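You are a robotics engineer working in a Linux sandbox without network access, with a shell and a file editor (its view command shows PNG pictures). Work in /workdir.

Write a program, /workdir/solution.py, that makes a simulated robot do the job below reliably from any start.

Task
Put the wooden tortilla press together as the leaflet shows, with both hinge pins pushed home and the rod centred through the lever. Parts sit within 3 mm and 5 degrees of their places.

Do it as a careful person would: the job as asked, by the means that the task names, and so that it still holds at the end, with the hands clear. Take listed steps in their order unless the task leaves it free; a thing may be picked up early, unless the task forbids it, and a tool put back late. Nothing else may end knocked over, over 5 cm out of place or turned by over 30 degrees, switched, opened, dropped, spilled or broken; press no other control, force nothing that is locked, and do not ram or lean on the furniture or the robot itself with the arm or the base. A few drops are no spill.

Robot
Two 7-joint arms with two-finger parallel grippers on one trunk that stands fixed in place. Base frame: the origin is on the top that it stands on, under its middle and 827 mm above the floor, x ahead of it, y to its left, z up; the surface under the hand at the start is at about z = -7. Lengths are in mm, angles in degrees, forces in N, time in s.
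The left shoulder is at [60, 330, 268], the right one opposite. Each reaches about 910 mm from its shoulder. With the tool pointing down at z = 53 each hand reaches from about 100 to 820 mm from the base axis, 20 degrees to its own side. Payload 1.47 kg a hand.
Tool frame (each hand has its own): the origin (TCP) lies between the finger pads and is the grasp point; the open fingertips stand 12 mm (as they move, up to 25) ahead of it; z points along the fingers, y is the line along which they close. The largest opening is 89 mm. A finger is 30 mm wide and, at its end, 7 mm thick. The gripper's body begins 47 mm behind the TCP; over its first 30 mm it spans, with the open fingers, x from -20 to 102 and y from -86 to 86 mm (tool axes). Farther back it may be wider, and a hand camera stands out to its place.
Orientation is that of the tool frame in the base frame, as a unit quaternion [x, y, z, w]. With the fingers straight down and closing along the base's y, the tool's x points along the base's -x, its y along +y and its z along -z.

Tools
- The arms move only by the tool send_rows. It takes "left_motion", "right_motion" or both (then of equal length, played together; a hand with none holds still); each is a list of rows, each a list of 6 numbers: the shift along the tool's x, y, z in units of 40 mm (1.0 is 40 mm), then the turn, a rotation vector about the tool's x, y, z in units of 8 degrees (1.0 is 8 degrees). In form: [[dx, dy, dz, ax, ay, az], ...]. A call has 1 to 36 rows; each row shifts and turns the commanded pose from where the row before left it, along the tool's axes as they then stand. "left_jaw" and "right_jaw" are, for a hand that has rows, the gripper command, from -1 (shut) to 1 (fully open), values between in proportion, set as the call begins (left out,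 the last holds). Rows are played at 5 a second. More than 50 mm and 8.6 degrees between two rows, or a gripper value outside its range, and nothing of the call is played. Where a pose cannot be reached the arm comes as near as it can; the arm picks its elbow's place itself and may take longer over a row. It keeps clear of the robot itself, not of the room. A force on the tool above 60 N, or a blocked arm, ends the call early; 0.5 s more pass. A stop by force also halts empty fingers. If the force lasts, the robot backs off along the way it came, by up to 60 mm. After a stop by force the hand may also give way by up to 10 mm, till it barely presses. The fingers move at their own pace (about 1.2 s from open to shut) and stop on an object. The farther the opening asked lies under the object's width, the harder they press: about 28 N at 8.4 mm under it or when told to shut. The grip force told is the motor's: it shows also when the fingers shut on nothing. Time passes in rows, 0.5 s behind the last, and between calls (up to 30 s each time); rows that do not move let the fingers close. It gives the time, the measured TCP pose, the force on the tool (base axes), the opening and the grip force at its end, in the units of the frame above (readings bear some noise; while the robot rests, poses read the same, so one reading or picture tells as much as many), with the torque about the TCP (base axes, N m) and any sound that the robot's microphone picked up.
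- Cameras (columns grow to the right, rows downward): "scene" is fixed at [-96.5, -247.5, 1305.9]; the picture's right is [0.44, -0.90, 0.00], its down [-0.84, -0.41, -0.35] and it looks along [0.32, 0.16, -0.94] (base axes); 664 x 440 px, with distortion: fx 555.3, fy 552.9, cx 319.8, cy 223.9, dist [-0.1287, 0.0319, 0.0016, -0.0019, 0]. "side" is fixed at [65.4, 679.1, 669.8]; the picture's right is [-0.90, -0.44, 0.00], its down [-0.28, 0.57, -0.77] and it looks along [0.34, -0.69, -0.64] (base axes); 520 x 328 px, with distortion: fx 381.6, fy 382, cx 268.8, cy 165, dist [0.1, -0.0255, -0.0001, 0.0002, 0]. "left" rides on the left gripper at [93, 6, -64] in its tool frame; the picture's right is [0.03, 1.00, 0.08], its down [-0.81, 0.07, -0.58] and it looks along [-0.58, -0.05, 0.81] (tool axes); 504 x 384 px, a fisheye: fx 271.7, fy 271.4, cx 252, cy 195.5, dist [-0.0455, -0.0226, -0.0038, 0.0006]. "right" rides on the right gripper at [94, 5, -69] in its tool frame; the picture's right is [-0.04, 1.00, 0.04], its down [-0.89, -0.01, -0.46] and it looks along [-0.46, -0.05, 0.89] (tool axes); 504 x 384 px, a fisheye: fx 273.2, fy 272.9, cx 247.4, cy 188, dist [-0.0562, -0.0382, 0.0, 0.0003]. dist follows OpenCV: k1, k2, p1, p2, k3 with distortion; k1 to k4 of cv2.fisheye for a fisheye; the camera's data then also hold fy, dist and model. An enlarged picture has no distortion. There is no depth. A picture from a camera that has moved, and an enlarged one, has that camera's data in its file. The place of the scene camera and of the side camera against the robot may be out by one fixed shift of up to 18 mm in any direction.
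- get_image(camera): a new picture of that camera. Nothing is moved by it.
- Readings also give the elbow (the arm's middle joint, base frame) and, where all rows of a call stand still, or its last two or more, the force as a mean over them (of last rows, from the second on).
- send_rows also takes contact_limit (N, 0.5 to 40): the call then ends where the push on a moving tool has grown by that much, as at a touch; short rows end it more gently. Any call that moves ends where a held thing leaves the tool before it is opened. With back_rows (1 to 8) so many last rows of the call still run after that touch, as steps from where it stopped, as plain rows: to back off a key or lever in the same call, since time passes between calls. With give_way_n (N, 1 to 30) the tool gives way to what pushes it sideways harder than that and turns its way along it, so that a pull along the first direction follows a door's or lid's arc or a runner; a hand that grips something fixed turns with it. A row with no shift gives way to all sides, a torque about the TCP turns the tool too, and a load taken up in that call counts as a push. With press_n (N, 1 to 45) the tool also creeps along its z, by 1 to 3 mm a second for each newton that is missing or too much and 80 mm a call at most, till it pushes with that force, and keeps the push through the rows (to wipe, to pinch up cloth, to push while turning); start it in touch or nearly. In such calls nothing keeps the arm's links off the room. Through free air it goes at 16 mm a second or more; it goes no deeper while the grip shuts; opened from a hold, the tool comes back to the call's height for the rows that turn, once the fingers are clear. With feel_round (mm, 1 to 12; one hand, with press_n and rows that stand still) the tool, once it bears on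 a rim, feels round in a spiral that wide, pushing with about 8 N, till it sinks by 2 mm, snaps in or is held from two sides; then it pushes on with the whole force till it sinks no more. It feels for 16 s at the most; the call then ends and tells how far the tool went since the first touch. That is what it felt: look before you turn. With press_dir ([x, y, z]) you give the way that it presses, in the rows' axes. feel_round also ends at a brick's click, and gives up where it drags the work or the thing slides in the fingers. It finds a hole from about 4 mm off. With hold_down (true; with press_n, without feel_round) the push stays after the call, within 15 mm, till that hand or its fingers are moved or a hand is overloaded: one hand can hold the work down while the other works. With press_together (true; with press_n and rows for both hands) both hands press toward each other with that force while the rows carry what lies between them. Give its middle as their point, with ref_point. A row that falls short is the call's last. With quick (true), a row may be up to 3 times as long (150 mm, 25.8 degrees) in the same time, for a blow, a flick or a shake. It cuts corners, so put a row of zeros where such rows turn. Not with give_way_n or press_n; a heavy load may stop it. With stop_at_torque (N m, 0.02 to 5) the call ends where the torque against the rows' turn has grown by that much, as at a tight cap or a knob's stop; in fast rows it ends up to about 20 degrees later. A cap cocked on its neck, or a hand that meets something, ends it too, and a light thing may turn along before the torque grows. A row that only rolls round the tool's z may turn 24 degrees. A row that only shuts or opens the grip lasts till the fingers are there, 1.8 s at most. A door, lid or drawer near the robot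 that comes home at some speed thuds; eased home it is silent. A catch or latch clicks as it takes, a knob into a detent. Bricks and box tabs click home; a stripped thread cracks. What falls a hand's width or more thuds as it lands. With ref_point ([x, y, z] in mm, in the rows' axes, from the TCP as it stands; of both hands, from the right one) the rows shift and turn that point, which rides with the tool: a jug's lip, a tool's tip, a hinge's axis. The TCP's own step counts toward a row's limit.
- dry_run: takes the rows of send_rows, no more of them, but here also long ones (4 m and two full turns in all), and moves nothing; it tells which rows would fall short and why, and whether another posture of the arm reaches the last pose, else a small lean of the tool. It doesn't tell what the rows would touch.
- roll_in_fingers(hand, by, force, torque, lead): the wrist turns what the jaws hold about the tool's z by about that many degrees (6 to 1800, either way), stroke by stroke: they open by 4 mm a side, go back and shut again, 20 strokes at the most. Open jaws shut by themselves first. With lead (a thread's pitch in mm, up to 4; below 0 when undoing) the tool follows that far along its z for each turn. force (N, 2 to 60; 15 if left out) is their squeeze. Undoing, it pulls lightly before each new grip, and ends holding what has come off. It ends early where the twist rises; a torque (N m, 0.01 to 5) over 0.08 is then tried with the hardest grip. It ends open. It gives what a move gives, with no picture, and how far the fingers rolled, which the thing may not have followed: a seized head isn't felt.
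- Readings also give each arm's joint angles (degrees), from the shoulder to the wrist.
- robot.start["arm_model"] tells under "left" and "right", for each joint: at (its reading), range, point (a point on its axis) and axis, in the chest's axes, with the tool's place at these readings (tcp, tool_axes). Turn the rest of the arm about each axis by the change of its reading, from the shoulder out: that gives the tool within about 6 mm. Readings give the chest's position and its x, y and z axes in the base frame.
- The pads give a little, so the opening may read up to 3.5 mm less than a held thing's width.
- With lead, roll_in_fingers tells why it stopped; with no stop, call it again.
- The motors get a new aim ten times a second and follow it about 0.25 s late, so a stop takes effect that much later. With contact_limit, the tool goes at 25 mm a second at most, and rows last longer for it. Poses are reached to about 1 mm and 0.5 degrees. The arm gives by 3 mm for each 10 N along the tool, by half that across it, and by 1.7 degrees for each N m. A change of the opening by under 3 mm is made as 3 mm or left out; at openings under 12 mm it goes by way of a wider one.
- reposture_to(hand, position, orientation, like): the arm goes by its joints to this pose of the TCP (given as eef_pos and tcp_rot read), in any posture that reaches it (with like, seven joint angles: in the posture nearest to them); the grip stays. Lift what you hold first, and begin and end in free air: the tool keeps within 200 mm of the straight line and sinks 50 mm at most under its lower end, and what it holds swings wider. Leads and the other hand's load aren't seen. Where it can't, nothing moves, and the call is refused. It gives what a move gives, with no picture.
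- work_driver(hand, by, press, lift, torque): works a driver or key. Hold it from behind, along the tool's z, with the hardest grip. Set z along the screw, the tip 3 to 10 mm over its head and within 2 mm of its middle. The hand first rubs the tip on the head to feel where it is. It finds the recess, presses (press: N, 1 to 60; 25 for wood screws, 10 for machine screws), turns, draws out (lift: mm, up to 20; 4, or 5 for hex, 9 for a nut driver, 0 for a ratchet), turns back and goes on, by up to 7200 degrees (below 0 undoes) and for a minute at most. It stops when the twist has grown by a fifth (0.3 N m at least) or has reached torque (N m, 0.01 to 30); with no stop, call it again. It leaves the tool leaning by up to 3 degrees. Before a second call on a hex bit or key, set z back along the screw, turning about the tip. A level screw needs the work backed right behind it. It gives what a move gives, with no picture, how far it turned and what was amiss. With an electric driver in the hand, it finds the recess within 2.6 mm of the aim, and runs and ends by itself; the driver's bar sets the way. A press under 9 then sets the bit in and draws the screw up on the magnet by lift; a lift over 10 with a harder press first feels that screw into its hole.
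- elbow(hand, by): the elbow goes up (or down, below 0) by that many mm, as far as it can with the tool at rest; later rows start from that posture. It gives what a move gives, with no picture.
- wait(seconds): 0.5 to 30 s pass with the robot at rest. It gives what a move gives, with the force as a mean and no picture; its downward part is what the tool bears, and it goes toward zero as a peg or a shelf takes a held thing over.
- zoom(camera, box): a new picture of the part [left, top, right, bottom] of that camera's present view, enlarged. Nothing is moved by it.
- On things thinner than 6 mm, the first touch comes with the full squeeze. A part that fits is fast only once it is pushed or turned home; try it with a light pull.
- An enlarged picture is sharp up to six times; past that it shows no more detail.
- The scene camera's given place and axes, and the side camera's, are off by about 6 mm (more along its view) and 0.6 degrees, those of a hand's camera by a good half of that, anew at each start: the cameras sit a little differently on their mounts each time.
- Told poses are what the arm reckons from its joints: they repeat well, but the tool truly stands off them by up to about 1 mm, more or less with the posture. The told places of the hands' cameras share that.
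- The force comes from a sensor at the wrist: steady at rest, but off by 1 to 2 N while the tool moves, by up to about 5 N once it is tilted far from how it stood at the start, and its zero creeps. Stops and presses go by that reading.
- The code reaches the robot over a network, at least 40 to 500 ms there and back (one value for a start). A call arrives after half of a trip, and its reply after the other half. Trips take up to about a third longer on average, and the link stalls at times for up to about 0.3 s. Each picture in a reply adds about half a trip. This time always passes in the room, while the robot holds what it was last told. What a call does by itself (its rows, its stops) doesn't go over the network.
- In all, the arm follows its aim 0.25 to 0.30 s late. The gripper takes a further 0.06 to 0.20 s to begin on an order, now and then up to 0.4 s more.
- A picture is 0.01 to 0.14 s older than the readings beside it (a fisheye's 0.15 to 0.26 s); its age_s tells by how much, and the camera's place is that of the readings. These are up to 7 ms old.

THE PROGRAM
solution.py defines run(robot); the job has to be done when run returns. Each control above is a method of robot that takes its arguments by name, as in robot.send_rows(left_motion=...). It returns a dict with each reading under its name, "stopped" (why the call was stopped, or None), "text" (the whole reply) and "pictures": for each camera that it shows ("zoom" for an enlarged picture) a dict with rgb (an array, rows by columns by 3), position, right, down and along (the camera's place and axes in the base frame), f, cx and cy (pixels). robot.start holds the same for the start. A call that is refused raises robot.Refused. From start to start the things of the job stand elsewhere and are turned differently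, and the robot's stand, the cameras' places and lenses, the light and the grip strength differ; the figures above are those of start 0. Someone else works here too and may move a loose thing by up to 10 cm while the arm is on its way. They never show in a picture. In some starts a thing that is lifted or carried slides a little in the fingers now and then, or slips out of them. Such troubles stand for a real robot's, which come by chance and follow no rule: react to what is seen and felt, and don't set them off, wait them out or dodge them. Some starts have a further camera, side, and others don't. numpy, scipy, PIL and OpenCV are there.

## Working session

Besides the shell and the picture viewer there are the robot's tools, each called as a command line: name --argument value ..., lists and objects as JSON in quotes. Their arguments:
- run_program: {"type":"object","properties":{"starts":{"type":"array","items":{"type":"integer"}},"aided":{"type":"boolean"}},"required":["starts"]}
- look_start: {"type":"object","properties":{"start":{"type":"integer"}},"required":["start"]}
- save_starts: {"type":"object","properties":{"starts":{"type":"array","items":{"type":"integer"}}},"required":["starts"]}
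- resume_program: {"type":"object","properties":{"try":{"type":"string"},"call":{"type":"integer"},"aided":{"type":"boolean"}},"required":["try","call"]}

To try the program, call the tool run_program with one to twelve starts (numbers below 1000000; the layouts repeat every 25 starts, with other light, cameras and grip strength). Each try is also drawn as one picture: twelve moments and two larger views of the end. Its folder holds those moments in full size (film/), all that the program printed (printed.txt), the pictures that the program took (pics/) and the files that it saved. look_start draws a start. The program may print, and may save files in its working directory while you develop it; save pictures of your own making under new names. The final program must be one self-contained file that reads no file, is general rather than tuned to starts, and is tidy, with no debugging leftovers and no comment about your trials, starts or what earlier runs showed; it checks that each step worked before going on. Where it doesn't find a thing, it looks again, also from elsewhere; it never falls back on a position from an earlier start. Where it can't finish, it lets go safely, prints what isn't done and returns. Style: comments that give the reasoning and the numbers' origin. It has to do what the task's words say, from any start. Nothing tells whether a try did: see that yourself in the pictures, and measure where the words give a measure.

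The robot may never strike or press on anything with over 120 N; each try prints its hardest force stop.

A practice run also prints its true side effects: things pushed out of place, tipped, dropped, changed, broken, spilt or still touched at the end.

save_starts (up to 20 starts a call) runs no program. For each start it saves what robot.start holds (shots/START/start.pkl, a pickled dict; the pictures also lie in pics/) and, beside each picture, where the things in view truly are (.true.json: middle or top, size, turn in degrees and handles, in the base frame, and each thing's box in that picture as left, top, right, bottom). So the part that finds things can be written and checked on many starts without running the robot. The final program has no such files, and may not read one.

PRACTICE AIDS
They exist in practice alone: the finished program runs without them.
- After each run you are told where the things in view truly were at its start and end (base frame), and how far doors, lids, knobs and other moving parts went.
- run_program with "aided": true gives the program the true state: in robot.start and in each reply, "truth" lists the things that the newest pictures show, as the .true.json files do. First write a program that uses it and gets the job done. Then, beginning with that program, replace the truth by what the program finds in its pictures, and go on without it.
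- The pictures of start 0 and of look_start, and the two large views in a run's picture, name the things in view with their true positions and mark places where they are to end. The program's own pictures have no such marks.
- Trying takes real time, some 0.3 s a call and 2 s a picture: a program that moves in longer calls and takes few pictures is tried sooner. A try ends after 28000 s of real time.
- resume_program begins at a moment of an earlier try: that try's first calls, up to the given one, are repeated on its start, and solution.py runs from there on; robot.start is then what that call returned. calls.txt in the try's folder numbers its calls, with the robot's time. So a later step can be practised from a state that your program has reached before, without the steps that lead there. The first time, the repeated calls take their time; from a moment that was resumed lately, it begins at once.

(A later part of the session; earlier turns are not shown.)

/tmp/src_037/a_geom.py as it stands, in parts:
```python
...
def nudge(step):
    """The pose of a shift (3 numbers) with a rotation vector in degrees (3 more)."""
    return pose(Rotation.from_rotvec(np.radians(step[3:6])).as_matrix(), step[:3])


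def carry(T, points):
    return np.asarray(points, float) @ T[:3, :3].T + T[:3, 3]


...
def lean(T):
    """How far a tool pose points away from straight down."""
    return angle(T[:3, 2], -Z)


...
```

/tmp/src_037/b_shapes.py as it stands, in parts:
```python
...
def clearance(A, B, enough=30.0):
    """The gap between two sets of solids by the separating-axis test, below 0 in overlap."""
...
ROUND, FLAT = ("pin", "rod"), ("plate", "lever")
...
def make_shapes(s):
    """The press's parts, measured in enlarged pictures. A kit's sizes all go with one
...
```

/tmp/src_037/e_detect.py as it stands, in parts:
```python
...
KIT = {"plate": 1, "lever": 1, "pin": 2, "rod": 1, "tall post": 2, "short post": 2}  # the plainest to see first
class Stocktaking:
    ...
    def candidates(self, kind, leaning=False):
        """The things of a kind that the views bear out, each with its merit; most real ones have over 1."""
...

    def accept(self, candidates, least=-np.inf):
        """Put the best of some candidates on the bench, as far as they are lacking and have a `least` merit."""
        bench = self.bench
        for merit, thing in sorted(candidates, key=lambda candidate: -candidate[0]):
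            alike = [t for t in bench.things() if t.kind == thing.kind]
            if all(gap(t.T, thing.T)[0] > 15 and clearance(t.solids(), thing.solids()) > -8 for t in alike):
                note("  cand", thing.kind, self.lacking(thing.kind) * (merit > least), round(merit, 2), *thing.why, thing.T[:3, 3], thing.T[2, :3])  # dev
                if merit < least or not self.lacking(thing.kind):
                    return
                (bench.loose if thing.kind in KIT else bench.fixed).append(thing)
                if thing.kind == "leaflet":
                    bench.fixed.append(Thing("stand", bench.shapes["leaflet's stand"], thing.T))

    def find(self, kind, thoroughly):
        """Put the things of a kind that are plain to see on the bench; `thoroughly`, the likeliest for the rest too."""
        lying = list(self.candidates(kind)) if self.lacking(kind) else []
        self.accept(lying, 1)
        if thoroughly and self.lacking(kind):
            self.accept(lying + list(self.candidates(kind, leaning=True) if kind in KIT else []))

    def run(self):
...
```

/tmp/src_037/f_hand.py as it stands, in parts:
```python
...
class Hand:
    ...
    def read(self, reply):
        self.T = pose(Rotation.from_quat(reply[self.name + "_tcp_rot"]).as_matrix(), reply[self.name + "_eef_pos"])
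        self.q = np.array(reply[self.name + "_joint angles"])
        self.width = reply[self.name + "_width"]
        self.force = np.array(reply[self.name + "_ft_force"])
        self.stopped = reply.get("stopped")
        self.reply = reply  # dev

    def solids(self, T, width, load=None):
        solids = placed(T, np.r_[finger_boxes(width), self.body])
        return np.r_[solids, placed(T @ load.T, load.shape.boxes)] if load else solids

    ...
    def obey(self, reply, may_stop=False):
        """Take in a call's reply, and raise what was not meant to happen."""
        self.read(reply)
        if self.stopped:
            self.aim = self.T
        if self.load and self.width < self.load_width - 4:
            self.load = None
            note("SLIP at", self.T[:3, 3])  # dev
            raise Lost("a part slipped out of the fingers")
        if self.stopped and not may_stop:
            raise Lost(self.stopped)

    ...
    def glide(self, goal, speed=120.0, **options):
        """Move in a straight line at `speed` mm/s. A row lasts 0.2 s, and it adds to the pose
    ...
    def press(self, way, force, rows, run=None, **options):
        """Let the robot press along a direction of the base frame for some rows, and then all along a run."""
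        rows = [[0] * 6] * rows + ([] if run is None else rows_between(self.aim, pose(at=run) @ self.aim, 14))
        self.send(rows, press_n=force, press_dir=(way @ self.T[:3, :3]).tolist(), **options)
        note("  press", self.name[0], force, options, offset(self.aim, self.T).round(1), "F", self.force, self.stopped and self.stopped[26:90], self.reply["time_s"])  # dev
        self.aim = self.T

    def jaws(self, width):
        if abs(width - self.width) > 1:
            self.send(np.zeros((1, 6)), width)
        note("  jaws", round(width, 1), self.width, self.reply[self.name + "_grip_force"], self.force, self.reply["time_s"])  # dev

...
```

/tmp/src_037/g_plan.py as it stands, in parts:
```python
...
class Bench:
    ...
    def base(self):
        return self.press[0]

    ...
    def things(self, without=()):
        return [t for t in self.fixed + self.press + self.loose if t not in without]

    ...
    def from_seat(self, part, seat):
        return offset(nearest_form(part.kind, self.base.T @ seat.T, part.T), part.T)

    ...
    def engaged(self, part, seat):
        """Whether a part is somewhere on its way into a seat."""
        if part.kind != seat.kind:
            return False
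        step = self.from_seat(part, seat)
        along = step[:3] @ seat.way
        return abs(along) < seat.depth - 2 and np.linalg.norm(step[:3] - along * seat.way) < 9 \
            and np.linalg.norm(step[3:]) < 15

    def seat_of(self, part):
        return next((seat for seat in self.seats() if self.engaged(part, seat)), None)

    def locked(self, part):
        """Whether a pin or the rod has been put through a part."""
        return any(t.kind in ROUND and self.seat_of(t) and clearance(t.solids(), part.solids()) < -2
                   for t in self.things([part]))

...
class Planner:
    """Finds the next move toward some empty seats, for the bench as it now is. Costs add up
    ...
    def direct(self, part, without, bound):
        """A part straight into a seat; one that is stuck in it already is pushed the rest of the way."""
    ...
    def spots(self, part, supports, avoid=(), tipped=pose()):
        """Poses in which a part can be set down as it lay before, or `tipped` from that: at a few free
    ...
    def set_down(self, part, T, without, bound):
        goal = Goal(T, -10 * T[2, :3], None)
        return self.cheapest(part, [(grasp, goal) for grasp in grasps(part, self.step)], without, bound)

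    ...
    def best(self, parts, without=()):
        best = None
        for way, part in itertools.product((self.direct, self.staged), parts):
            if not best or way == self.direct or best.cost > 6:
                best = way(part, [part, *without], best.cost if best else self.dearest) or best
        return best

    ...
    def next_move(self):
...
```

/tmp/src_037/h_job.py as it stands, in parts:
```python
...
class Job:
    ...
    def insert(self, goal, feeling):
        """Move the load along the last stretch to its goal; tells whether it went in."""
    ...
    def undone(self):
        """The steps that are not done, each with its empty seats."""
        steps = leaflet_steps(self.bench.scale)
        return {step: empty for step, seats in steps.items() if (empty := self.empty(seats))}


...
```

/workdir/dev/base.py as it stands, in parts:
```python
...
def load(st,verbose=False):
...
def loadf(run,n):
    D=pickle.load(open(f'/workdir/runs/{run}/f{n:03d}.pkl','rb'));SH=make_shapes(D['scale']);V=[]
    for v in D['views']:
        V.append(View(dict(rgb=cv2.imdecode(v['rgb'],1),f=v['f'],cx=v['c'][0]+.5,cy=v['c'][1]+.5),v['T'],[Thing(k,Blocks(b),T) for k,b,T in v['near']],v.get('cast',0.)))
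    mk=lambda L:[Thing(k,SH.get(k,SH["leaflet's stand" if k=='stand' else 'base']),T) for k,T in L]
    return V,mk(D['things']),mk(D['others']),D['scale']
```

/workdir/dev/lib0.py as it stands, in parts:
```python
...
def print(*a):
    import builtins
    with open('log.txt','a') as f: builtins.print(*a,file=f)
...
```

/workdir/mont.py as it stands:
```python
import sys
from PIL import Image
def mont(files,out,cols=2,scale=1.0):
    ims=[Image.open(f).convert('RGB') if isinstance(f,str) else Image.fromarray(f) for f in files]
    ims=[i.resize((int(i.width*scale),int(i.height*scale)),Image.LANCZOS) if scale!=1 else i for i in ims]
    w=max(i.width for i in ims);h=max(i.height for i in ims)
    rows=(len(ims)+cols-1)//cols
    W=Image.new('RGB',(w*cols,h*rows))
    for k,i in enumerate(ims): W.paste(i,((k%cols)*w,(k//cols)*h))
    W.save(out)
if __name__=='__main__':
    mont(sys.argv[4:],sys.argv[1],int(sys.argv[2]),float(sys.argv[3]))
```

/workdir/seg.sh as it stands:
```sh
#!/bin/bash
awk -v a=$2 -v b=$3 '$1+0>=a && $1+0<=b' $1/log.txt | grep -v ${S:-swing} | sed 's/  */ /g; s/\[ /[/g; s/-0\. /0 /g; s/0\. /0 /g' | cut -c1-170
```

```bash
cd /workdir && sed -n 330,625p src/g_plan.py
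```

```text
        return (clearance(np.r_[solids, hand.forearm(q)], self.obstacles, 15),
                between_arms(hand.bulk(q, hand.width), self.other), extent(solids)[0] - bench.table,
                -lean(T), -np.linalg.norm(bench.inward(T[:3, 3])) if hand.load else 0)

    def advance(self, first, last):
        """The posture up to which the way from one to another is free. The robot refuses a
        swing that strays by about 200 mm from the straight line, or sags by 50."""
        path = np.linspace(first, last, int((np.abs(last - first) / self.STEPS).max()) + 2)
        tcp = self.hand.arm.forward(path)[0][:, :3, 3]
        for k in range(1, len(path)):
            strays = np.linalg.norm(tcp[:k + 1] - np.linspace(tcp[0], tcp[k], k + 1), axis=1).max() > 150
            if strays or tcp[:k, 2].min() < tcp[[0, k], 2].min() - 35 or (self.margins(path[k]) < self.least).any():
                return path[k - 1]
        return last

    def somewhere(self, first, last, spread):
        """A free posture at random, about the straight way between two."""
        arm = self.hand.arm
        for _ in range(30):
            q = first + self.random.random() * (last - first) + spread * self.STEPS * self.random.normal(size=7)
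            T = arm.tool_at(q)
            T = max(T, raised(self.bench.aloft(self.hand, T, self.hand.load), 25), key=lambda T: T[2, 3])
            (q,), (reached,) = arm.toward(q[None], T, 8)
            if reached and arm.allows(q) and (self.margins(q) >= self.least).all():
                return q
        return first

    def grown(self):
        """Ways grow from both ends, one toward a random posture near the stretch that is
        blocked and the other after it, till they meet."""
        start, end = self.hand.q, self.end
        blocked = self.advance(start, end), self.advance(end, start)
        onward, backward = trees = [[start]], [[end]]
        for k in range(300):
            aim = self.somewhere(*blocked, min(0.3 + k / 10, 5))
            for tree in trees[::(-1) ** k]:
                way = min(tree, key=lambda way: np.linalg.norm((way[-1] - aim) / self.STEPS))
                aim = self.advance(way[-1], aim)
                tree.append(way + [aim])
            if onward[-1][-1] is backward[-1][-1]:
                if k > 20: note("  route took", k)  # dev
                return onward[-1] + backward[-1][-2::-1]
            blocked = onward[-1][-1], backward[-1][-1]
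        raise NoWay("no free way for the arm")

    def postures(self):
        """The way, with all corners cut that can be."""
        if self.advance(self.hand.q, self.end) is self.end:
            return [self.end]
        way, kept = self.grown(), [0]
        while kept[-1] < len(way) - 1:
            kept.append(next((k for k in range(len(way) - 1, kept[-1] + 1, -1)
                              if self.advance(way[kept[-1]], way[k]) is way[k]), kept[-1] + 1))
        return [way[k] for k in kept[1:]]


# ---------------------------------------------------------------------------
# Choosing the next move
# ---------------------------------------------------------------------------

def crowds(thing, points):
    """Whether a thing could be in the way of a hand that works at one of some points."""
    return any(box_distance(carry(inv(thing.T), point), thing.shape.boxes) < 110 for point in points)


class Planner:
    """Finds the next move toward some empty seats, for the bench as it now is. Costs add up
    from a weak hold, a leaning tool, little room and strained joints; a plain move costs about 1.
    `whim` scatters them, so that a move that failed is not just repeated."""

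    def __init__(self, bench, seats, whim=0.0):
        self.bench, self.seats, self.whim = bench, seats, whim
        self.random = np.random.default_rng(round(100 * whim))
        self.visits, self.braces = {}, {}
        self.step, self.dearest = 15, 14  # degrees between the leans tried, and the highest cost accepted

    def room(self, hand, path, width, obstacles):
        """The cost of the squeeze along a path near things, and how wide the fingers may open."""
        best = np.inf, None
        for spare, cost in ((16, 0), (8, 0.5)) if width else ((0, 0),):
            solids = np.concatenate([hand.solids(T, w) for T in path for w in (width, width + spare)])
            solids[:, 0, 2] += 2  # heights are known no better, and a grasp keeps off its part's floor anyway
            if cost < best[0] and clearance(solids, obstacles, 1) > 0.3:
                solids[:, 0, 2] += 5  # so that the top below the fingertips does not count
                beside = clearance(solids, obstacles, 8)
                if beside > 1.2:
                    best = min(best, (cost + (8 - beside) ** 2 / 40, width + spare))
        return best

    def visit(self, hand, part, grasp, goal, without):
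        """The cost of picking a part up (without a goal) or leaving it at a goal, and the opening to use."""
        bench = self.bench
        path = [T @ grasp.T for T in (way_in(goal) if goal else [part.T])]
        key = hand, round(grasp.width), *without, (np.round(path, 2) + 0.0).tobytes()
        if key not in self.visits:
            obstacles = bench.solids(without)
            cost, opening = self.room(hand, path, grasp.width, obstacles)
            if opening is not None:
                postures, strain = bench.posture(hand, [bench.aloft(hand, path[0], part.at(inv(grasp.T)))] + path, obstacles)
                cost += strain
                if postures is not None and goal and goal.seat and part.kind == "pin":
                    cost += next(self.brace(hand, goal, postures), [np.inf])[0] / 2
            self.visits[key] = cost, opening
        return self.visits[key]

    def stances(self, hand, side):
        """How a hand's shut fingers can press the work down while a pin is pushed toward the
        base's `side`: on the post of that side, which leaves the plate free to line up."""
        bench = self.bench
        leans = [pose()] + [turn(Z, bearing) @ turn(Y, side * by) @ turn(Z, -bearing)
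                            for by in (20, 35) for bearing in (0, -50, 50, -100, 100)]
        obstacles, found = bench.solids(), []
        post_top = bench.base.T @ pose(at=np.array([68 * side, 110.5, 45]) * bench.scale)
        for tilt, yaw in itertools.product(leans, range(0, 360, 90)):
            T = tips_on(post_top @ tilt @ turn(Z, yaw) @ DOWN)
            if clearance(hand.solids(raised(T, 9), 0), obstacles, 7) > 6:
                for postures, cost in itertools.islice(bench.postures(hand, [bench.aloft(hand, T), T], obstacles), 0, 5, 2):
                    found.append((cost + (lean(T) / 25) ** 2, postures[0], T, hand.bulk(postures)))
        return sorted(found, key=lambda stance: stance[0])

    def brace(self, hand, goal, postures):
        """The other hand's stances (cost, posture above, tool pose) that are clear of a pushing hand."""
        side = np.sign(self.bench.base.T[:3, 0] @ goal.T[:3, :3] @ goal.run)
        if (hand, side) not in self.braces:
            self.braces[hand, side] = self.stances(self.bench.other(hand), side)
        pusher = hand.bulk(postures[[0, 1, -1]])
        for cost, q, T, bulk in self.braces[hand, side]:
            if between_arms(bulk, pusher) > 3:
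                yield cost, q, T

    def seat_options(self, part, grasp):
        """The ways (grasp, goal) in which a part can go into one of the seats."""
        for seat, S in itertools.product(self.seats, symmetries(part.kind)):
            way = -seat.way if part.kind == "rod" and carry(grasp.T, (0, 0, 15))[0] > 0 else seat.way
            # Pads that would meet the post, which ends 17 mm above the bore, leave the rest of
            # the way to a push from behind.
            tip = fingertip(grasp.width)
            pads = extent(placed(grasp.T, np.array([box(15.3, 1, (tip - 25, tip))])), way)[1]
            short = max(0, pads + 1.2 + seat.depth - reach(part.shape, way)) if part.kind in ROUND else 0
            short += (1 if part.kind == "rod" else 2) * (short > 0)
            if not short or seat.depth - short > 20:
                yield (grasp._replace(cost=grasp.cost + (short > 0) + droop(part.kind, short / self.bench.scale) / 2),
                       Goal(self.bench.base.T @ seat.T @ S @ pose(at=-short * way), (seat.depth + 8 - short) * way, seat))

    def cheapest(self, part, options, without, bound, holder=None):
        """The cheapest of some (grasp, goal) pairs as a move, or None. `holder` has the part already."""
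        bench, best = self.bench, None
        around = [bench.trunk] + [t.solids() for t in bench.things(bench.press + without)
                                  if t.kind != "board" and not bench.seat_of(t)]
        options = [(grasp.cost + (lean(part.T @ grasp.T) / 40) ** 2 * (not holder) + (lean(goal.T @ grasp.T) / 40) ** 2
                    + self.whim * self.random.random(), grasp, goal)
                   for grasp, goal in options if lean(goal.T @ grasp.T) < 92]
        for (cost, grasp, goal), hand in itertools.product(sorted(options, key=lambda o: o[0]),
                                                           [holder] if holder else bench.hands):
            if cost > bound - 0.7:  # hardly any pair of visits costs less
                break
            opening = 0
            if grasp.width and not holder:
                picking, opening = self.visit(hand, part, grasp, None, without)
                cost += picking
                if cost > bound or clearance(hand.solids(part.T @ grasp.T, grasp.width + 8), part.solids(), 1) < 0.3:
                    continue
            cost += self.visit(hand, part, grasp, goal, without)[0]
            passed = way_in(goal)[not grasp.width:]  # what is not picked up is at the start already
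            if cost < bound and all(clearance(part.at(T).solids(), np.concatenate(around), 2) > 1 for T in passed):
                best, bound = Move(cost, hand, part, grasp, opening, goal), cost
        return best

    def direct(self, part, without, bound):
        """A part straight into a seat; one that is stuck in it already is pushed the rest of the way."""
        for seat in self.seats:
            if part.kind in ROUND and self.bench.engaged(part, seat):
                T = nearest_form(part.kind, self.bench.base.T @ seat.T, part.T)
                way = X if part.kind == "pin" or offset(T, part.T)[0] < 0 else -X
                tail = -reach(part.shape, -way) * way
                goal = Goal(T, tail - carry(inv(T) @ part.T, tail) + 7 * way, seat)
                return self.cheapest(part, [(grasp, goal) for grasp in pushes(part, way)], without, bound)
        return self.cheapest(part, [o for grasp in grasps(part, self.step) for o in self.seat_options(part, grasp)], without, bound)

    def spots(self, part, supports, avoid=(), tipped=pose()):
        """Poses in which a part can be set down as it lay before, or `tipped` from that: at a few free
        places, from where both hands reach best outward, and away from the points to `avoid`."""
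        bench, places, found = self.bench, [], []
        rest = nearest_rest(part.at(part.T @ tipped))
        grid = sorted(itertools.product(range(220, 521, 20), range(-380, 381, 20)),
                      key=lambda p: np.hypot(p[0] - 400, p[1]))
        obstacles = bench.solids([part])
        outline = corners(part.shape, 8)
        turns = [turn(Z, yaw) @ rest for yaw in range(0, 360, 45)]
        for place, support in itertools.product(np.array(grid), [t for t in bench.fixed + bench.press if t.kind in supports]):
            if len(places) > 5 or any(np.linalg.norm(place - p[:2]) < 90 for p in [*places, *avoid]):
                continue
            top, here = support.shape.boxes[0, 1, 2], []
            for T in shift(*place, support.T[2, 3] + top) @ np.array(turns):
                feet = carry(inv(support.T) @ T, outline) * (1, 1, 0) + (0, 0, top - 1)
                if box_distance(feet, support.shape.boxes).max() <= 0 and not crowds(part.at(T), avoid) \
                        and clearance(part.at(raised(T, 9)).solids(), obstacles, 8) > 7:
                    here.append(T)
            if len(here) > 3:
                places.append(place)
                found += here
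        return found

    def set_down(self, part, T, without, bound):
        goal = Goal(T, -10 * T[2, :3], None)
        return self.cheapest(part, [(grasp, goal) for grasp in grasps(part, self.step)], without, bound)

    def stages(self, part):
        """Poses at which a part may be left between two moves."""
        supports, up = ("board", "base", "plate"), part.T[2, :3]
        if part.kind == "lever" and abs(up[2]) < 0.7:
            # Only across an end of the plate's batten is there room for a finger under it, to right it.
            plate, = [t for t in self.bench.press if t.kind == "plate"]
            poses = [plate.T @ pose(at=np.array([x, -20.5, 34]) * self.bench.scale) @ turn(Z, yaw) @ turn(Y, roll)
                     for x, yaw, roll in itertools.product((-51, 51), range(0, 360, 30), (0, 180))]
            return [T for T in poses if clearance(part.at(raised(T, 4)).solids(), self.bench.solids([part]), 3) > 2]
        if "post" in part.kind and up[2] < -0.7:  # on its head: each move gives it a quarter turn
            return [T for axis in (X, -X, Y, -Y) for T in self.spots(part, supports, tipped=turn(axis, 90))]
        return self.spots(part, supports)

    def staged(self, part, without, bound):
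        """The first of two moves: to a spot where the part lies better for the second."""
        best, lifting = None, min([grasp.cost + self.visit(hand, part, grasp, None, without)[0]
                                   for grasp in grasps(part, self.step) for hand in self.bench.hands], default=np.inf)
        for tried, T in enumerate(self.stages(part) if lifting < bound - 4 else []):
            second = self.direct(part.at(T), without, bound - 2 - lifting)
            first = second and self.set_down(part, T, without, bound - 2 - second.cost)
            if first:
                best = first._replace(cost=first.cost + second.cost + 2)
                bound = best.cost - 0.5
            if best and best.cost - lifting < 5 + tried / 4:  # the longer the search, the less choosy
                break
        return best

    def best(self, parts, without=()):
        best = None
        for way, part in itertools.product((self.direct, self.staged), parts):
            if not best or way == self.direct or best.cost > 6:
                best = way(part, [part, *without], best.cost if best else self.dearest) or best
        return best

    def aside(self, part, avoid):
        moves = (self.set_down(part, T, [part], self.dearest) for T in self.spots(part, ("board",), avoid))
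        return min(itertools.islice(filter(None, moves), 8), key=lambda move: move.cost, default=None)

    def drag(self, part):
        """With the shut fingertips on its top, draw a part out from what leaves a finger no room beside it."""
        bench, solids = self.bench, part.solids()
        obstacles = bench.solids([part])
        walls = obstacles[obstacles[:, 0, 2] + np.abs(obstacles[:, 1:, 2]).sum(1) > extent(solids)[0] + 4]

        def room(run):
            return [clearance(part.at(pose(at=share * run) @ part.T).solids(), walls) for share in (0, 0.3, 1)]

        runs = sorted((carry(turn(Z, bearing), 35 * X) for bearing in range(0, 360, 20)),
                      key=lambda run: np.linalg.norm(bench.inward(part.T[:3, 3] + run)) / 2 - sum(room(run)))
        goals = [Goal(pose(at=run) @ part.T, run @ part.T[:3, :3], None) for run in runs[:3]
                 if (np.diff(room(run)) > (-1, 3)).all()]
        top = shift(*solids[0, 0, :2], extent(solids[:1])[1])
        tools = [tips_on(top @ tilt @ turn(Z, yaw) @ DOWN) for yaw in range(0, 360, 45)
                 for tilt in (pose(), *(turn(axis, 20) for axis in (X, -X, Y, -Y)))]
        return self.cheapest(part, [(Grasp(inv(part.T) @ T, 0, 0), goal) for T in tools for goal in goals], [part], 25)

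    def next_move(self):
        bench = self.bench
        parts = [t for t in bench.loose if t.kind == self.seats[0].kind]
        if not parts:
            raise Lost(f"a {self.seats[0].kind} is nowhere to be seen")
        parts = list(filter(bench.seat_of, parts)) or parts
        busy = [t.T[:3, 3] for t in parts] + [carry(bench.base.T @ s.T, -s.depth * s.way) for s in self.seats]
        for self.step, self.dearest in ((15, 14), (7.5, 25)):
            move = self.best(parts)
            # Otherwise some loose thing near the part or its seat has to be put aside first.
            for thing in bench.loose:
                if not move and crowds(thing, busy) and thing not in parts and self.best(parts, [thing]):
                    move = self.aside(thing, busy)
            if move:
                return move
        for part in parts:  # more may be possible from a free place
            if move := self.aside(part, busy) or not bench.seat_of(part) and self.drag(part):
                return move
        bench.doubted += parts
        raise Lost(f"no hand can bring a {parts[0].kind} to its place")

    def put_back(self, hand, part):
        """Where to leave a part that is still in the fingers after a setback; best where it lay."""
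        grasp = Grasp(inv(hand.load.T), hand.width, 0)
        for spots in ([part.T], self.spots(part, ("board",)), self.spots(part, ("base", "plate"))):
            move = self.cheapest(part, [(grasp, Goal(T, -10 * T[2, :3], None)) for T in spots], [part], 25, hand)
            if move:
                return move
        raise Trouble(f"no place to put the {part.kind} down")
```

```bash
cd /workdir && python mont.py v/a.jpg 2 0.75 runs/037_start13/f036_refit.jpg runs/037_start13/f037_refit.jpg runs/037_start13/f045_refit.jpg runs/037_start13/f051_refit.jpg
```

```text
(no output)
```

View /workdir/v/a.jpg

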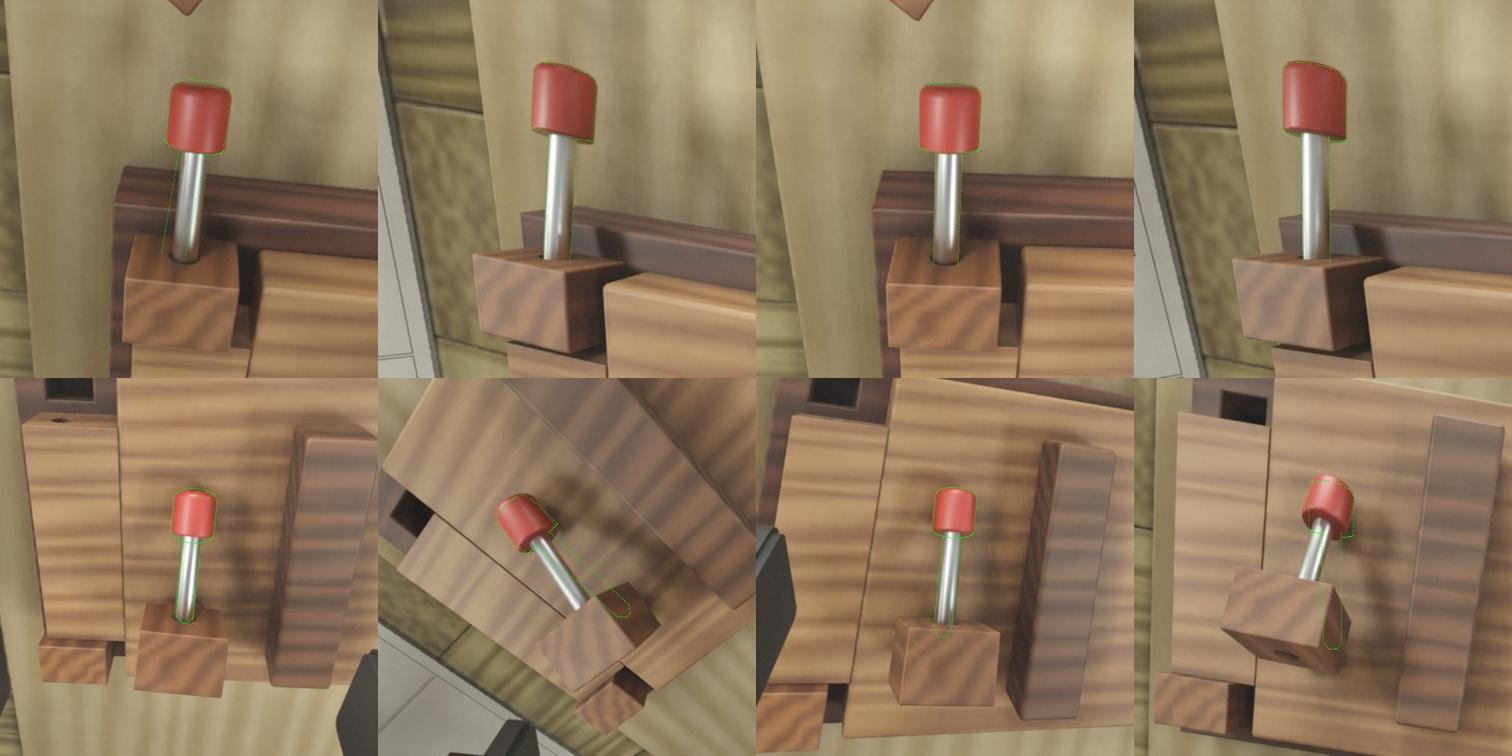

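```bash
cd /workdir && cat dev/base.py dev/t_plan.py dev/t_re.py; ls dev
```

```text
import pickle,sys,json,glob,time,os
os.environ['OMP_NUM_THREADS']='1';os.environ['OPENBLAS_NUM_THREADS']='1'
sys.path.insert(0,'/workdir');from mont import mont
for f in sorted(glob.glob('/workdir/src/[a-y]_*.py')): exec(compile(open(f).read(),f,'exec'))
np.set_printoptions(suppress=True,linewidth=170,precision=2)
I4=np.eye(4)
def readT(r,h): return pose(Rotation.from_quat(r[h+'_tcp_rot']).as_matrix(),r[h+'_eef_pos'])
KIND={'press base':'base','short hinge post':'short post','tall lever post':'tall post','hinge pin':'pin','pressing plate':'plate','press lever':'lever','lever rod':'rod','tortilla press board':'board','tortilla press leaflet':'leaflet'}
def load(st,verbose=False):
    D=pickle.load(open(f'/workdir/runs/010_start{st}/data.pkl','rb'));d=D['data'];out=[]
    for h in HANDS:
        E=[e for e in d if e['h']==h]
        Ms=[inv(readT(e['read'],h))@camera_pose(e['pic']) for e in E]
        M0=Ms[0]@nudge(np.mean([offset(Ms[0],M) for M in Ms],0))
        F=[View(e['pic'],M0) for e in E if e['tag']=='finger']
        T,sc,*_=fit(open_finger_outline(88.7),I4,F,freedom(I4,M0,[2.5,2.5,5],[.3,.3,.3]),tolerance=.25)
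        T,sc,*_=fit(open_finger_outline(88.7),T,F,freedom(I4,M0,[.5,.5,1],[1,1,1]),tolerance=.2,search=False)
        M=inv(T)@M0
        if verbose: print(st,h,offset(M0,M),round(sc,2))
        P=carry(T,list(itertools.product((-8,0,8),(-44.3,44.3),(-15,-5,5))));cast=np.median(np.vstack([v.sample(v.pixels(P))[v.shows(P)] for v in F]),0)*(0,1,1)
        for e in E:
            tool=camera_pose(e['pic'])@inv(M0);v=View(e['pic'],tool@M,[gripper_in_sight(tool,88.7)],cast);v.tag=e['tag'];v.h=h;out.append(v)
    truth=json.load(open(f'/workdir/shots/{st}/pics/000_scene.true.json'))['things']
    return out,truth
def overlay(v,things,others=(),k=1):
    im=cv2.resize((255*(v.rgb/255.)**0.75).astype('u1'),None,fx=k,fy=k,interpolation=cv2.INTER_CUBIC)
    for t in things:
        L=carry(t.T,t.shape.outline(carry(inv(t.T),v.T[:3,3]))[:,:3]);L=L[v.shows(L,[o for o in others if o is not t])]
        for u in np.round((v.pixels(L)+.5)*k-.5).astype(int): im[u[1],u[0]]=(0,255,0)
    return im
def loadf(run,n):
    D=pickle.load(open(f'/workdir/runs/{run}/f{n:03d}.pkl','rb'));SH=make_shapes(D['scale']);V=[]
    for v in D['views']:
        V.append(View(dict(rgb=cv2.imdecode(v['rgb'],1),f=v['f'],cx=v['c'][0]+.5,cy=v['c'][1]+.5),v['T'],[Thing(k,Blocks(b),T) for k,b,T in v['near']],v.get('cast',0.)))
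    mk=lambda L:[Thing(k,SH.get(k,SH["leaflet's stand" if k=='stand' else 'base']),T) for k,T in L]
    return V,mk(D['things']),mk(D['others']),D['scale']
exec(open('/workdir/dev/base.py').read())
note=lambda *a:0
class R: pass
def play(j,out=print):
    b=j.bench;ok=True
    for name,seats in leaflet_steps(b.scale).items():
        for k in range(8):
            if not j.empty(seats): break
            t=time.time();pl=Planner(b,j.empty(seats))
            try: m=pl.next_move()
            except Trouble as e:
                ok=False;p=[p for p in b.loose if p.kind==seats[0].kind][0];out('  NONE',e,p.T[:3,3],round(time.time()-t,1));p.T=b.base.T@j.empty(seats)[0].T;continue
            out(f" {m.part.kind[:5]} {m.hand.name[0]} {m.cost:.1f} {lean(m.part.T@m.grasp.T):.0f}/{lean(m.goal.T@m.grasp.T):.0f}",'PUSH' if not m.grasp.width else '' if m.goal.seat else f'STAGE{m.goal.T[:3,3].round()}',f'{time.time()-t:.0f}s',end=';')
            m.part.T=upright(m.part.kind,m.goal.T)
    out();return ok
def setup(st):
    r=R();r.start=pickle.load(open(f'/workdir/shots/{st}/start.pkl','rb'));j=Job(r);b=j.bench
    s,tb,Th=pickle.load(open(f'/workdir/v/stock{st}.pkl','rb'));SH=make_shapes(s);b.scale,b.shapes,b.table=s,SH,tb
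    for k,T in Th:
        (b.press if k=='base' else b.loose if k in KIT else b.fixed).append(Thing(k,SH[k],T))
        if k=='leaflet': b.fixed.append(Thing('stand',SH["leaflet's stand"],T))
    return j
if __name__=='__main__':
  for st in map(int,sys.argv[1:]):
    print('start',st,end=':');play(setup(st))
exec(open('/workdir/dev/base.py').read())
L=[];note=lambda *a:L.append(a)
class R: pass
def redo(run,n):
    D=pickle.load(open(f'/workdir/runs/{run}/f{n:03d}.pkl','rb'));V,Th,O,s=loadf(run,n)
    r=R();r.start=pickle.load(open(f'/workdir/runs/{run}/start.pkl','rb'));j=Job(r);b=j.bench
    b.scale,b.shapes,b.table,b.press=s,make_shapes(s),D['table'],Th
    if n>1 and os.environ.get('FIRST'):
        j1,S1,_,_=redo(run,1);b.at_first=j1.bench.at_first
    ov=[];i=0
    for k in D['sizes']: ov.append(V[i:i+k]);i+=k
    L.clear();S=Stocktaking(b,ov);miss=S.run()
    return j,S,miss,D.get('truth')
if __name__=='__main__':
  for a in sys.argv[1:]:
    run,n=a.split(':');t=time.time();j,S,miss,tr=redo(run,int(n));print(a,'missing',miss,round(time.time()-t),'s')
    for l in L:
        if 'cand' in l[0] and l[1] in KIT:
            e=min([np.linalg.norm(l[-2]-x['centre']) for x in tr or [] if KIND.get(x['name'])==l[1]],default=-1)
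            if os.environ.get('ALL') or l[2]>0 and not 0<=e<4.5 or l[2]<=0 and 0<=e<4.5 or l[7] and l[2]>0: print(*l[1:],'err',round(e,1))
    pickle.dump((j.bench.scale,j.bench.table,[(t.kind,t.T) for t in j.bench.things() if t.kind!='stand']),open(f'/workdir/v/stock_{run}_{n}.pkl','wb'))
aided.py
ba.pkl
ba0.py
base.py
cal.py
cal1.pkl
cal1.py
cal2.py
cal3.py
collect.py
dims.py
fixt.py
hooks.py
lib0.py
moment.py
mvs0.py
pindim.py
px.py
resume.json
t_box.py
t_cal.py
t_cast.py
t_col.py
t_col2.py
t_det.py
t_det0.py
t_det2.py
t_det3.py
t_dry.py
t_fine.py
t_fine0.py
t_glance.py
t_hand.py
t_ik.py
t_inhand.py
t_mc2.py
t_odd.py
t_plan.py
t_re.py
t_red.py
t_ref.py
t_rod.py
t_rod51.py
t_rodhand.py
t_round.py
t_route.py
t_rows.py
t_tenon.py
t_why.py
t_why2.py
t_why3.py
t_z.py
v_at.py
v_route.py
v_scene.py
v_stock.py
v_survey.py
v_sv.py
x_col.py
x_drag.py
x_fine.py
x_pin.py
x_probe.py
x_resume.py
x_rod.py
x_rod2.py
x_round.py
```

```bash
cd /workdir && cat > dev/t_at.py <<'E'
exec(open('/workdir/dev/base.py').read())
note=lambda *a:0
class R: pass
def at(run,n):
    """job with the bench as in a saved picture"""
    V,Th,O,s=loadf(run,n);r=R();r.start=pickle.load(open(f'/workdir/runs/{run}/start.pkl','rb'));j=Job(r);b=j.bench
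    b.scale,b.shapes=s,make_shapes(s);A=Th+O
    b.press=[t for t in A if t.kind=='base'];b.table=b.base.T[2,3]-25*s
    b.fixed=[t for t in A if t.kind in('board','leaflet','stand')];b.loose=[t for t in A if t.kind in KIT]
    j.undone();return j,V
E
cat > /tmp/q.py <<'E'
exec(open('/workdir/dev/t_at.py').read())
j,V=at('037_start13',42);b=j.bench
print([t.kind for t in b.press]);seats=list(j.undone().values())[0]
if seats[0].kind!='pin':
    for t in list(b.loose):
        if t.kind in('short post','plate'): b.loose.remove(t);b.press.append(t)
seats=list(j.undone().values())[0]
p=[t for t in b.loose if t.kind=='pin' and b.seat_of(t)][0];print(p.T[:3,3],b.from_seat(p,b.seat_of(p)))
pl=Planner(b,seats);m=pl.direct(p,[p],25);print(m and (m.cost,m.hand.name,m.grasp.cost,lean(m.goal.T@m.grasp.T),m.goal.run))
print(sorted(round(v[0],1) for v in pl.visits.values())[:10],len(pl.visits))
for t in b.loose:
    if t is not p:
        m=Planner(b,seats).direct(p,[p,t],25);print(t.kind,t.T[:3,3],m and round(m.cost,1))
E
python /tmp/q.py
```

```text
['base', 'short post', 'plate']
[461.35 -95.62  38.07] [-35.05   0.68  -4.58  -0.   -11.71  -0.24]
None
[inf, inf, inf, inf, inf, inf, inf, inf, inf, inf] 100
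lever [ 305.28 -169.07   11.52] None
pin [402.21 267.45   7.11] None
rod [ 244.09 -291.75   14.03] None
tall post [ 218.96 -312.07   45.59] None
tall post [ 477.51 -175.91   45.85] 0.6
```

```bash
cd /workdir && ls runs/037_start15 | grep -v -E "^f[0-9]{3}" ; S='-E swing|jaws|glide' bash seg.sh runs/037_start15 600 720 | grep -v cand; echo; S='-E swing|jaws|glide' bash seg.sh runs/037_start15 1100 1400 | grep -E -v "cand (board|leaflet|lever|rod)"; grep "cand tall" runs/037_start15/log.txt | head -4; echo;  S='-E swing|jaws|glide' bash seg.sh runs/037_start12 300 345;  S='-E swing|jaws' bash seg.sh runs/037_start16 850 960
```

```text
calls.txt
film
film.png
log.txt
pics
printed.txt
solution.py
start.pkl
 601 in hand plate 0.7 0.999 [0.06 0.05 0.08 -0.18 -0.07 -0.16]
 601 pic 25
 620 refit press 2 0.63 [0.42 -0.85 -0.16 0 0 0 ]
 620 pic 26
 620 base alone 0.64 [-0.02 -0.12 -0.03 0 0 0.01]
 621 level 0.55 [0 0.43 0 0 0 0.19] free 0.6 [0.04 -0.27 0.33 -0.11 -0.02 0.2 ]
 621 refit plate 2 0.55 1.0 [1.02 -0.05 0.05 0.11 0 0.04]
 621 pic 27
 621 SEEN plate [0.43 0 0.19]
 641 MOVE pin left 2.67 [500.17 130.34 37.36] -> [458.45 47.62 47.18] True lean 0 15 [-37.75 0 18.83] [0.97 0 0.26] 33.2278
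 657 refit press 2 0.73 [0.35 -0.03 0.57 0 0 -0.04]
 657 pic 28
 657 base alone 0.83 [0.13 1.01 0.02 0 0 0.01]
 664 refit pin 2 0.97 0.97 [0.25 0.09 -0.88 0.01 4.33 1.48]
 664 pic 29
 664 TROUBLE Trouble('the pin lies otherwise than thought')
 681 MOVE pin left 2.81 [500.19 128.01 38.77] -> [459.36 47.08 47.77] True lean 4 15 [-37.75 0 18.83] [0.97 0 0.26] 33.2278
 696 refit press 2 0.74 [-0.21 -1.08 -0.17 0 0 -0.03]
 696 pic 30
 696 base alone 0.82 [0.13 1. 0.02 0 0 0.02]
 703 refit pin 2 1.05 1.0 [-0.65 0.13 0.04 -0.03 -0.03 0.09]
 703 pic 31
 712 refit pin 3 1.05 1.0 [-0.1 0.05 0.02 0.02 -0.01 -0.07]
 712 pic 32

1100 refit tall post 3 0.89 1.0 [0 -0.03 0.1 -0.05 0.02 -0.08]
1100 pic 52
1114 in hand tall post 0.66 1.0 [0.03 0.01 0.03 -0.08 -0.01 0.03]
1114 pic 53
1114 glance 58
1115 refit press 1 0.7 [-0.26 0.34 0 0 0 0 ]
1115 pic 54
1125 in hand tall post 0.8 1.001 [0.03 0 0.02 -0.09 0.02 0.02]
1125 pic 55
1125 glance 45
1126 refit press 1 0.64 [0.51 -0.22 0.06 0 0 -0.11]
1126 pic 56
1152 refit press 2 0.55 [-0.43 -1.49 0.41 0 0 0.14]
1152 pic 57
1152 base alone 0.85 [-0.02 1.67 -0.11 0 0 0.02]
1153 level 0.81 [0.21 0.05 0 0 0 -0.13] free 0.87 [0.23 0.07 0.73 0.01 0.13 -0.14]
1153 refit tall post 2 0.81 1.0 [0 -0.02 -0.21 0 -0.18 -0.11]
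1153 pic 58
1153 SEEN tall post [0.22 0 0.13]
1157 MOVE tall post left 9.2 [209.17 -42.65 65.93] -> [420 120 22.09] False lean 7 0 [0 14.3 10.03] [0 0 -1.] 35.141999999999996
1167 flat 0.05 [1.52 -0.07 0.35 0 -0.26 0 ] free 0.28 [0 -29.42 0 -1.05 0 -7.02]
1167 refit tall post 2 0.28 1.0 [2.65 -0.35 -1.97 -179.36 0.1 6.59]
1167 pic 59
1167 TROUBLE Lost('the tall post is not where it was')
1241 survey pic 60
1251 press 0.68 [0.03 -1.06 -0.51 0 0 -0.1 ]
1253 reconcile (np.float64(0.65), np.float64(1.0), array([348.25, -4.14, 20.45])) (np.float64(0.64), np.float64(1.0), array([348.46, -2.88, 20.34]))
1352 cand tall post 1 1.33 0.8 0.73 1.0 True [542.92 -144.8 25.31] [0.22 0.89 0.41]
1352 cand tall post 0 0.71 0.62 0.29 1.0 True [189.69 -207.96 50.08] [-0.28 0.1 0.96]
1352 SURVEY 2 missing []
1355 MOVE tall post right 8.29 [565.33 -152.81 51.08] -> [400 140 21.96] False lean 28 0 [0 14.3 32.03] [0 0 1.] 35.141999999999996
1381 refit tall post 2 0.83 1.0 [0.5 0.39 0.83 -0.1 0.09 0.11]
1381 pic 61
1388 refit tall post 3 0.86 1.0 [-0.03 -0.04 0.05 -0.11 0.22 0.23]
1389 pic 62
 282   cand tall post 2 1.53 0.81 0.72 1.0 False [ 241.85 -186.2    50.17] [0. 0. 1.]
 407   cand tall post 1 0.48 0.36 0.31 1.0 True [206.52 -52.22  51.56] [0.12 0.99 0.02]
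 407   cand tall post 0 0.47 0.51 0.16 1.0 True [188.54  17.62  50.36] [-0.19 -0.06  0.98]
1352   cand tall post 1 1.33 0.8 0.73 1.0 True [ 542.92 -144.8    25.31] [0.22 0.89 0.41]

 323 refit press 2 0.8 [0.38 -0.09 0.06 0 0 -0.01]
 323 pic 2
 323 base alone 0.8 [-0.01 -0.01 0.01 0 0 -0.01]
 334 refit short post 2 0.88 1.0 [0.66 0.56 -0.21 0.04 0.05 0.02]
 334 pic 3
 342 refit short post 3 0.53 1.0 [0.01 -0.02 -0.26 0 0.26 -0.03]
 342 pic 4
 342 TROUBLE Lost('the short post has been moved')
 854 refit press 2 0.81 [-2.02 0.28 0.36 0 0 0.32]
 854 pic 35
 854 base alone 0.91 [0.03 0.13 -0.49 0 0 -0.09]
 855 level 0.65 [-1.47 0.4 0 0 0 -0.14] free 1.03 [-5.75 0.34 0.46 0 -0.04 -0.17]
 855 refit pin 2 1.03 0.61 [-0.38 -0.28 -0.29 0 0 0 ]
 855 pic 36
 855 SEEN pin [0.45 0.46 0.18]
 863 MOVE pin left 4.11 [297.68 -113.27 37.42] -> [412.19 196.03 51.95] True lean 6 15 [-17.47 0 20.29] [-1. 0 -0.] 33.8452
 884 refit press 2 0.6 [0.6 -0.74 -1.16 0 0 0.24]
 884 pic 37
 884 base alone 0.64 [-0.01 0.43 -0.2 0 0 -0.02]
 893 refit pin 2 0.83 0.97 [-0.94 0.36 -0.17 -0.13 0.09 1.21]
 893 pic 38
 898 glide l [-10.6 0 96.4 0 0 0 ] err [0.22 -0.23 0.72 0.07 -0.08 -0.12] F [0.5 0.6 0.4] w 34.0 None 484.2
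 900 refit pin 3 0.82 0.95 [0.01 0 -0.03 -0.01 0.03 0.11]
 900 pic 39
 901 glide l [-0.8 0 7. 0 0 -0.1] err [0.18 -0.28 0.19 0.06 -0.11 -0.01] F [0.4 0.5 0.2] w 34.0 None 487.3
 902 glide l [-2.4 0 21.6 0 0 0 ] err [0.47 0.28 0.21 0.06 -0.11 -0.01] F [0.1 0.6 0.2] w 34.0 None 489.0
 906 glide l [13.9 0 -125.1 0 0 0 ] err [0.53 -0.33 -0.3 0.06 -0.11 -0.01] F [0.5 0.7 -0.2] w 17.6 None 492.4
 913 in hand pin 0.78 0.999 [-0.77 0.01 1.86 -0.01 15.99 0.12]
 913 pic 40
 913 TROUBLE Trouble('the pin has turned in the fingers')
 917 glide l [0 -2.3 -8.5 0 0 0 ] err [0.1 -0.63 0.05 -0.19 0.15 0.16] F [0.2 0.6 0.1] w 17.6 None 500.1
 918 MOVE pin left 0.6 [304.14 -114.37 38.97] -> [400 -20 15.46] False lean 10 10 [-23.26 -0.01 21.28] [-0.96 0 -0.28] 0
 923 in hand pin 0.84 1.0 [-0.02 -0.01 0 0.01 -0.01 0.2 ]
 924 pic 41
 925 glide l [0 0 0 0 0 -0.2] err [-0.04 -0.2 0.02 0 0.14 0.21] F [0.3 0.5 0.3] w 17.6 None 506.6
 931 glide l [19.5 0.1 111.8 0 0 0 ] err [-0.27 -0.1 -0.13 0 0.14 0.21] F [0.5 0.4 0.3] w 17.6 None 511.9
 935 glide l [2.8 0 15.8 0 0 0 ] err [-1.06 0.1 -4.66 0 0.14 0.21] F [0.2 0.9 0.9] w 17.6 nd): the force on the tool changed by as muc 515.3
 937 glide l [-6. 0 -34.5 0 0 0 ] err [-0.15 0.28 -0.58 -0.11 0.38 0.22] F [0.2 0.2 0.5] w 27.6 None 517.5
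 938 glide l [-14.8 -0.1 -84.7 0 0 0 ] err [-0.5 -0.22 -0.29 0 0.38 0.21] F [0.3 0.5 0.6] w 27.6 None 519.0
 945 refit pin 2 0.86 0.92 [2.87 -0.4 -1.32 0.09 0.14 -0.82]
 946 pic 42
 946 SEEN pin None
 948 MOVE pin left 3.92 [412.17 -19.91 36.68] -> [411.98 195.38 50.59] True lean 6 15 [-17.47 0 20.29] [-1. 0 -0.] 33.8452
 955 refit press 2 0.64 [0.25 -0.41 0.24 0 0 -0.08]
 956 pic 43
 956 base alone 0.67 [0.2 0.34 -0.15 0 0 0.09]
```

```bash
cd /workdir && cat > /tmp/e.py <<'E'
import sys; sys.path.insert(0,'/workdir'); from sub import *
sub('src/g_plan.py',
('''        along = step[:3] @ seat.way
        return abs(along) < seat.depth - 2 and np.linalg.norm(step[:3] - along * seat.way) < 9 \\
            and np.linalg.norm(step[3:]) < 15
''','''        # A pin that sticks far out tilts its post and hangs down, so it is judged near its tip.
        ahead, aside, tilt = (20, 7, 25) if part.kind == "pin" else (0, 9, 15)
        return abs(step[:3] @ seat.way) < seat.depth - 2 and np.linalg.norm(step[3:]) < tilt \\
            and np.linalg.norm(np.cross(carry(nudge(step), ahead * seat.way), seat.way)) < aside
'''),
('''        """Whether a pin or the rod has been put through a part."""
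        return any(t.kind in ROUND and self.seat_of(t) and clearance(t.solids(), part.solids()) < -2
                   for t in self.things([part]))''','''        """Whether lifting a part would take others along, as it is in a bore or has something in its own."""
        return any(t.kind in ROUND and self.seat_of(t) and clearance(t.solids(), part.solids()) < -2
                   for t in self.things())'''),
('''            if not best or way == self.direct or best.cost > 6:
''','''            if way == self.direct or (not best or best.cost > 6) and not self.bench.locked(part):
'''),
('''        moves = (self.set_down(part, T, [part], self.dearest) for T in self.spots(part, ("board",), avoid))
''','''        spots = [] if self.bench.locked(part) else self.spots(part, ("board",), avoid)
        moves = (self.set_down(part, T, [part], self.dearest) for T in spots)
'''))
sub('src/f_hand.py',
('''            note("SLIP at", self.T[:3, 3])  # dev
''','''            note("SLIP at", self.T[:3, 3], self.width, self.stopped)  # dev
            self.glide(self.T)  # takes any push off
            self.jaws(self.load_width + 8)  # a pin may be caught by its shaft, and would lift its post
'''))
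sub('src/e_detect.py',
('''    def accept(self, candidates, least=-np.inf):''','''    def accept(self, candidates, least):'''),
('''        """Put the things of a kind that are plain to see on the bench; `thoroughly`, the likeliest for the rest too."""
''','''        """Put the things of a kind that are plain to see on the bench; `thoroughly`, the likeliest for
        the rest too. The faintest count only once each hand has looked over the table twice."""
'''),
('''            self.accept(lying + list(self.candidates(kind, leaning=True) if kind in KIT else []))
''','''            leaning = list(self.candidates(kind, leaning=True)) if kind in KIT else []
            self.accept(lying + leaning, 0.65 if kind in KIT and len(self.overviews) < 4 else -np.inf)
'''))
E
python /tmp/e.py && cat >> /tmp/q.py <<'E'
print(b.locked(p),[(t.kind,b.locked(t)) for t in b.things()])
t=time.time();m=Planner(b,seats).next_move();print(m.part.kind,m.goal.T[:3,3],m.cost,time.time()-t)
m.part.T=m.goal.T;m=Planner(b,seats).next_move();print(m.part.kind,m.goal.T[:3,3],m.cost,m.goal.run,m.grasp.width)
E
python /tmp/q.py | tail -3; ALL=1 python dev/t_re.py 037_start15:1
```

```text
True [('board', False), ('leaflet', False), ('stand', False), ('base', False), ('short post', False), ('plate', False), ('short post', True), ('pin', True), ('lever', False), ('pin', False), ('rod', False), ('tall post', False), ('tall post', False)]
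tall post [320.   120.    45.34] 1.0396933932996704 4.163428544998169
pin [459.7  -60.6   42.65] 0.645338096719908 [41.38 -0.82 11.18] 0
037_start15:1 missing ['tall post'] 121 s
plate 1 1.24 0.67 0.57 1.0 False [331.2  295.47  27.88] [0. 0. 1.] err -1
lever 1 1.57 0.9 0.67 1.0 False [ 333.8  -141.41   17.07] [0. 0. 1.] err -1
pin 2 1.67 0.97 0.74 0.94 False [ 401.95 -338.65   13.35] [-0.11  0.    0.99] err -1
pin 1 1.55 0.94 0.62 1.0 False [510.25 100.21   9.6 ] [-0.25 -0.    0.97] err -1
rod 1 1.66 0.54 0.24 0.75 False [ 219.87 -256.66   20.  ] [0. 0. 1.] err -1
rod 0 0.7 0.64 0.06 1.0 False [  95.35 -267.34   -0.44] [0. 0. 1.] err -1
tall post 2 1.53 0.81 0.72 1.0 False [ 241.85 -186.2    50.17] [0. 0. 1.] err -1
short post 2 1.53 0.8 0.73 1.0 False [ 497.45 -237.74   28.97] [0. 0. 1.] err -1
short post 1 1.39 0.73 0.67 1.0 False [ 174.63 -194.67   19.7 ] [0. 0. 1.] err -1
short post 0 0.5 0.31 0.19 1.0 False [ 454.   -299.98   28.95] [-0.  0. -1.] err -1
tall post 0 0.48 0.36 0.31 1.0 True [206.52 -52.22  51.56] [0.12 0.99 0.02] err -1
```

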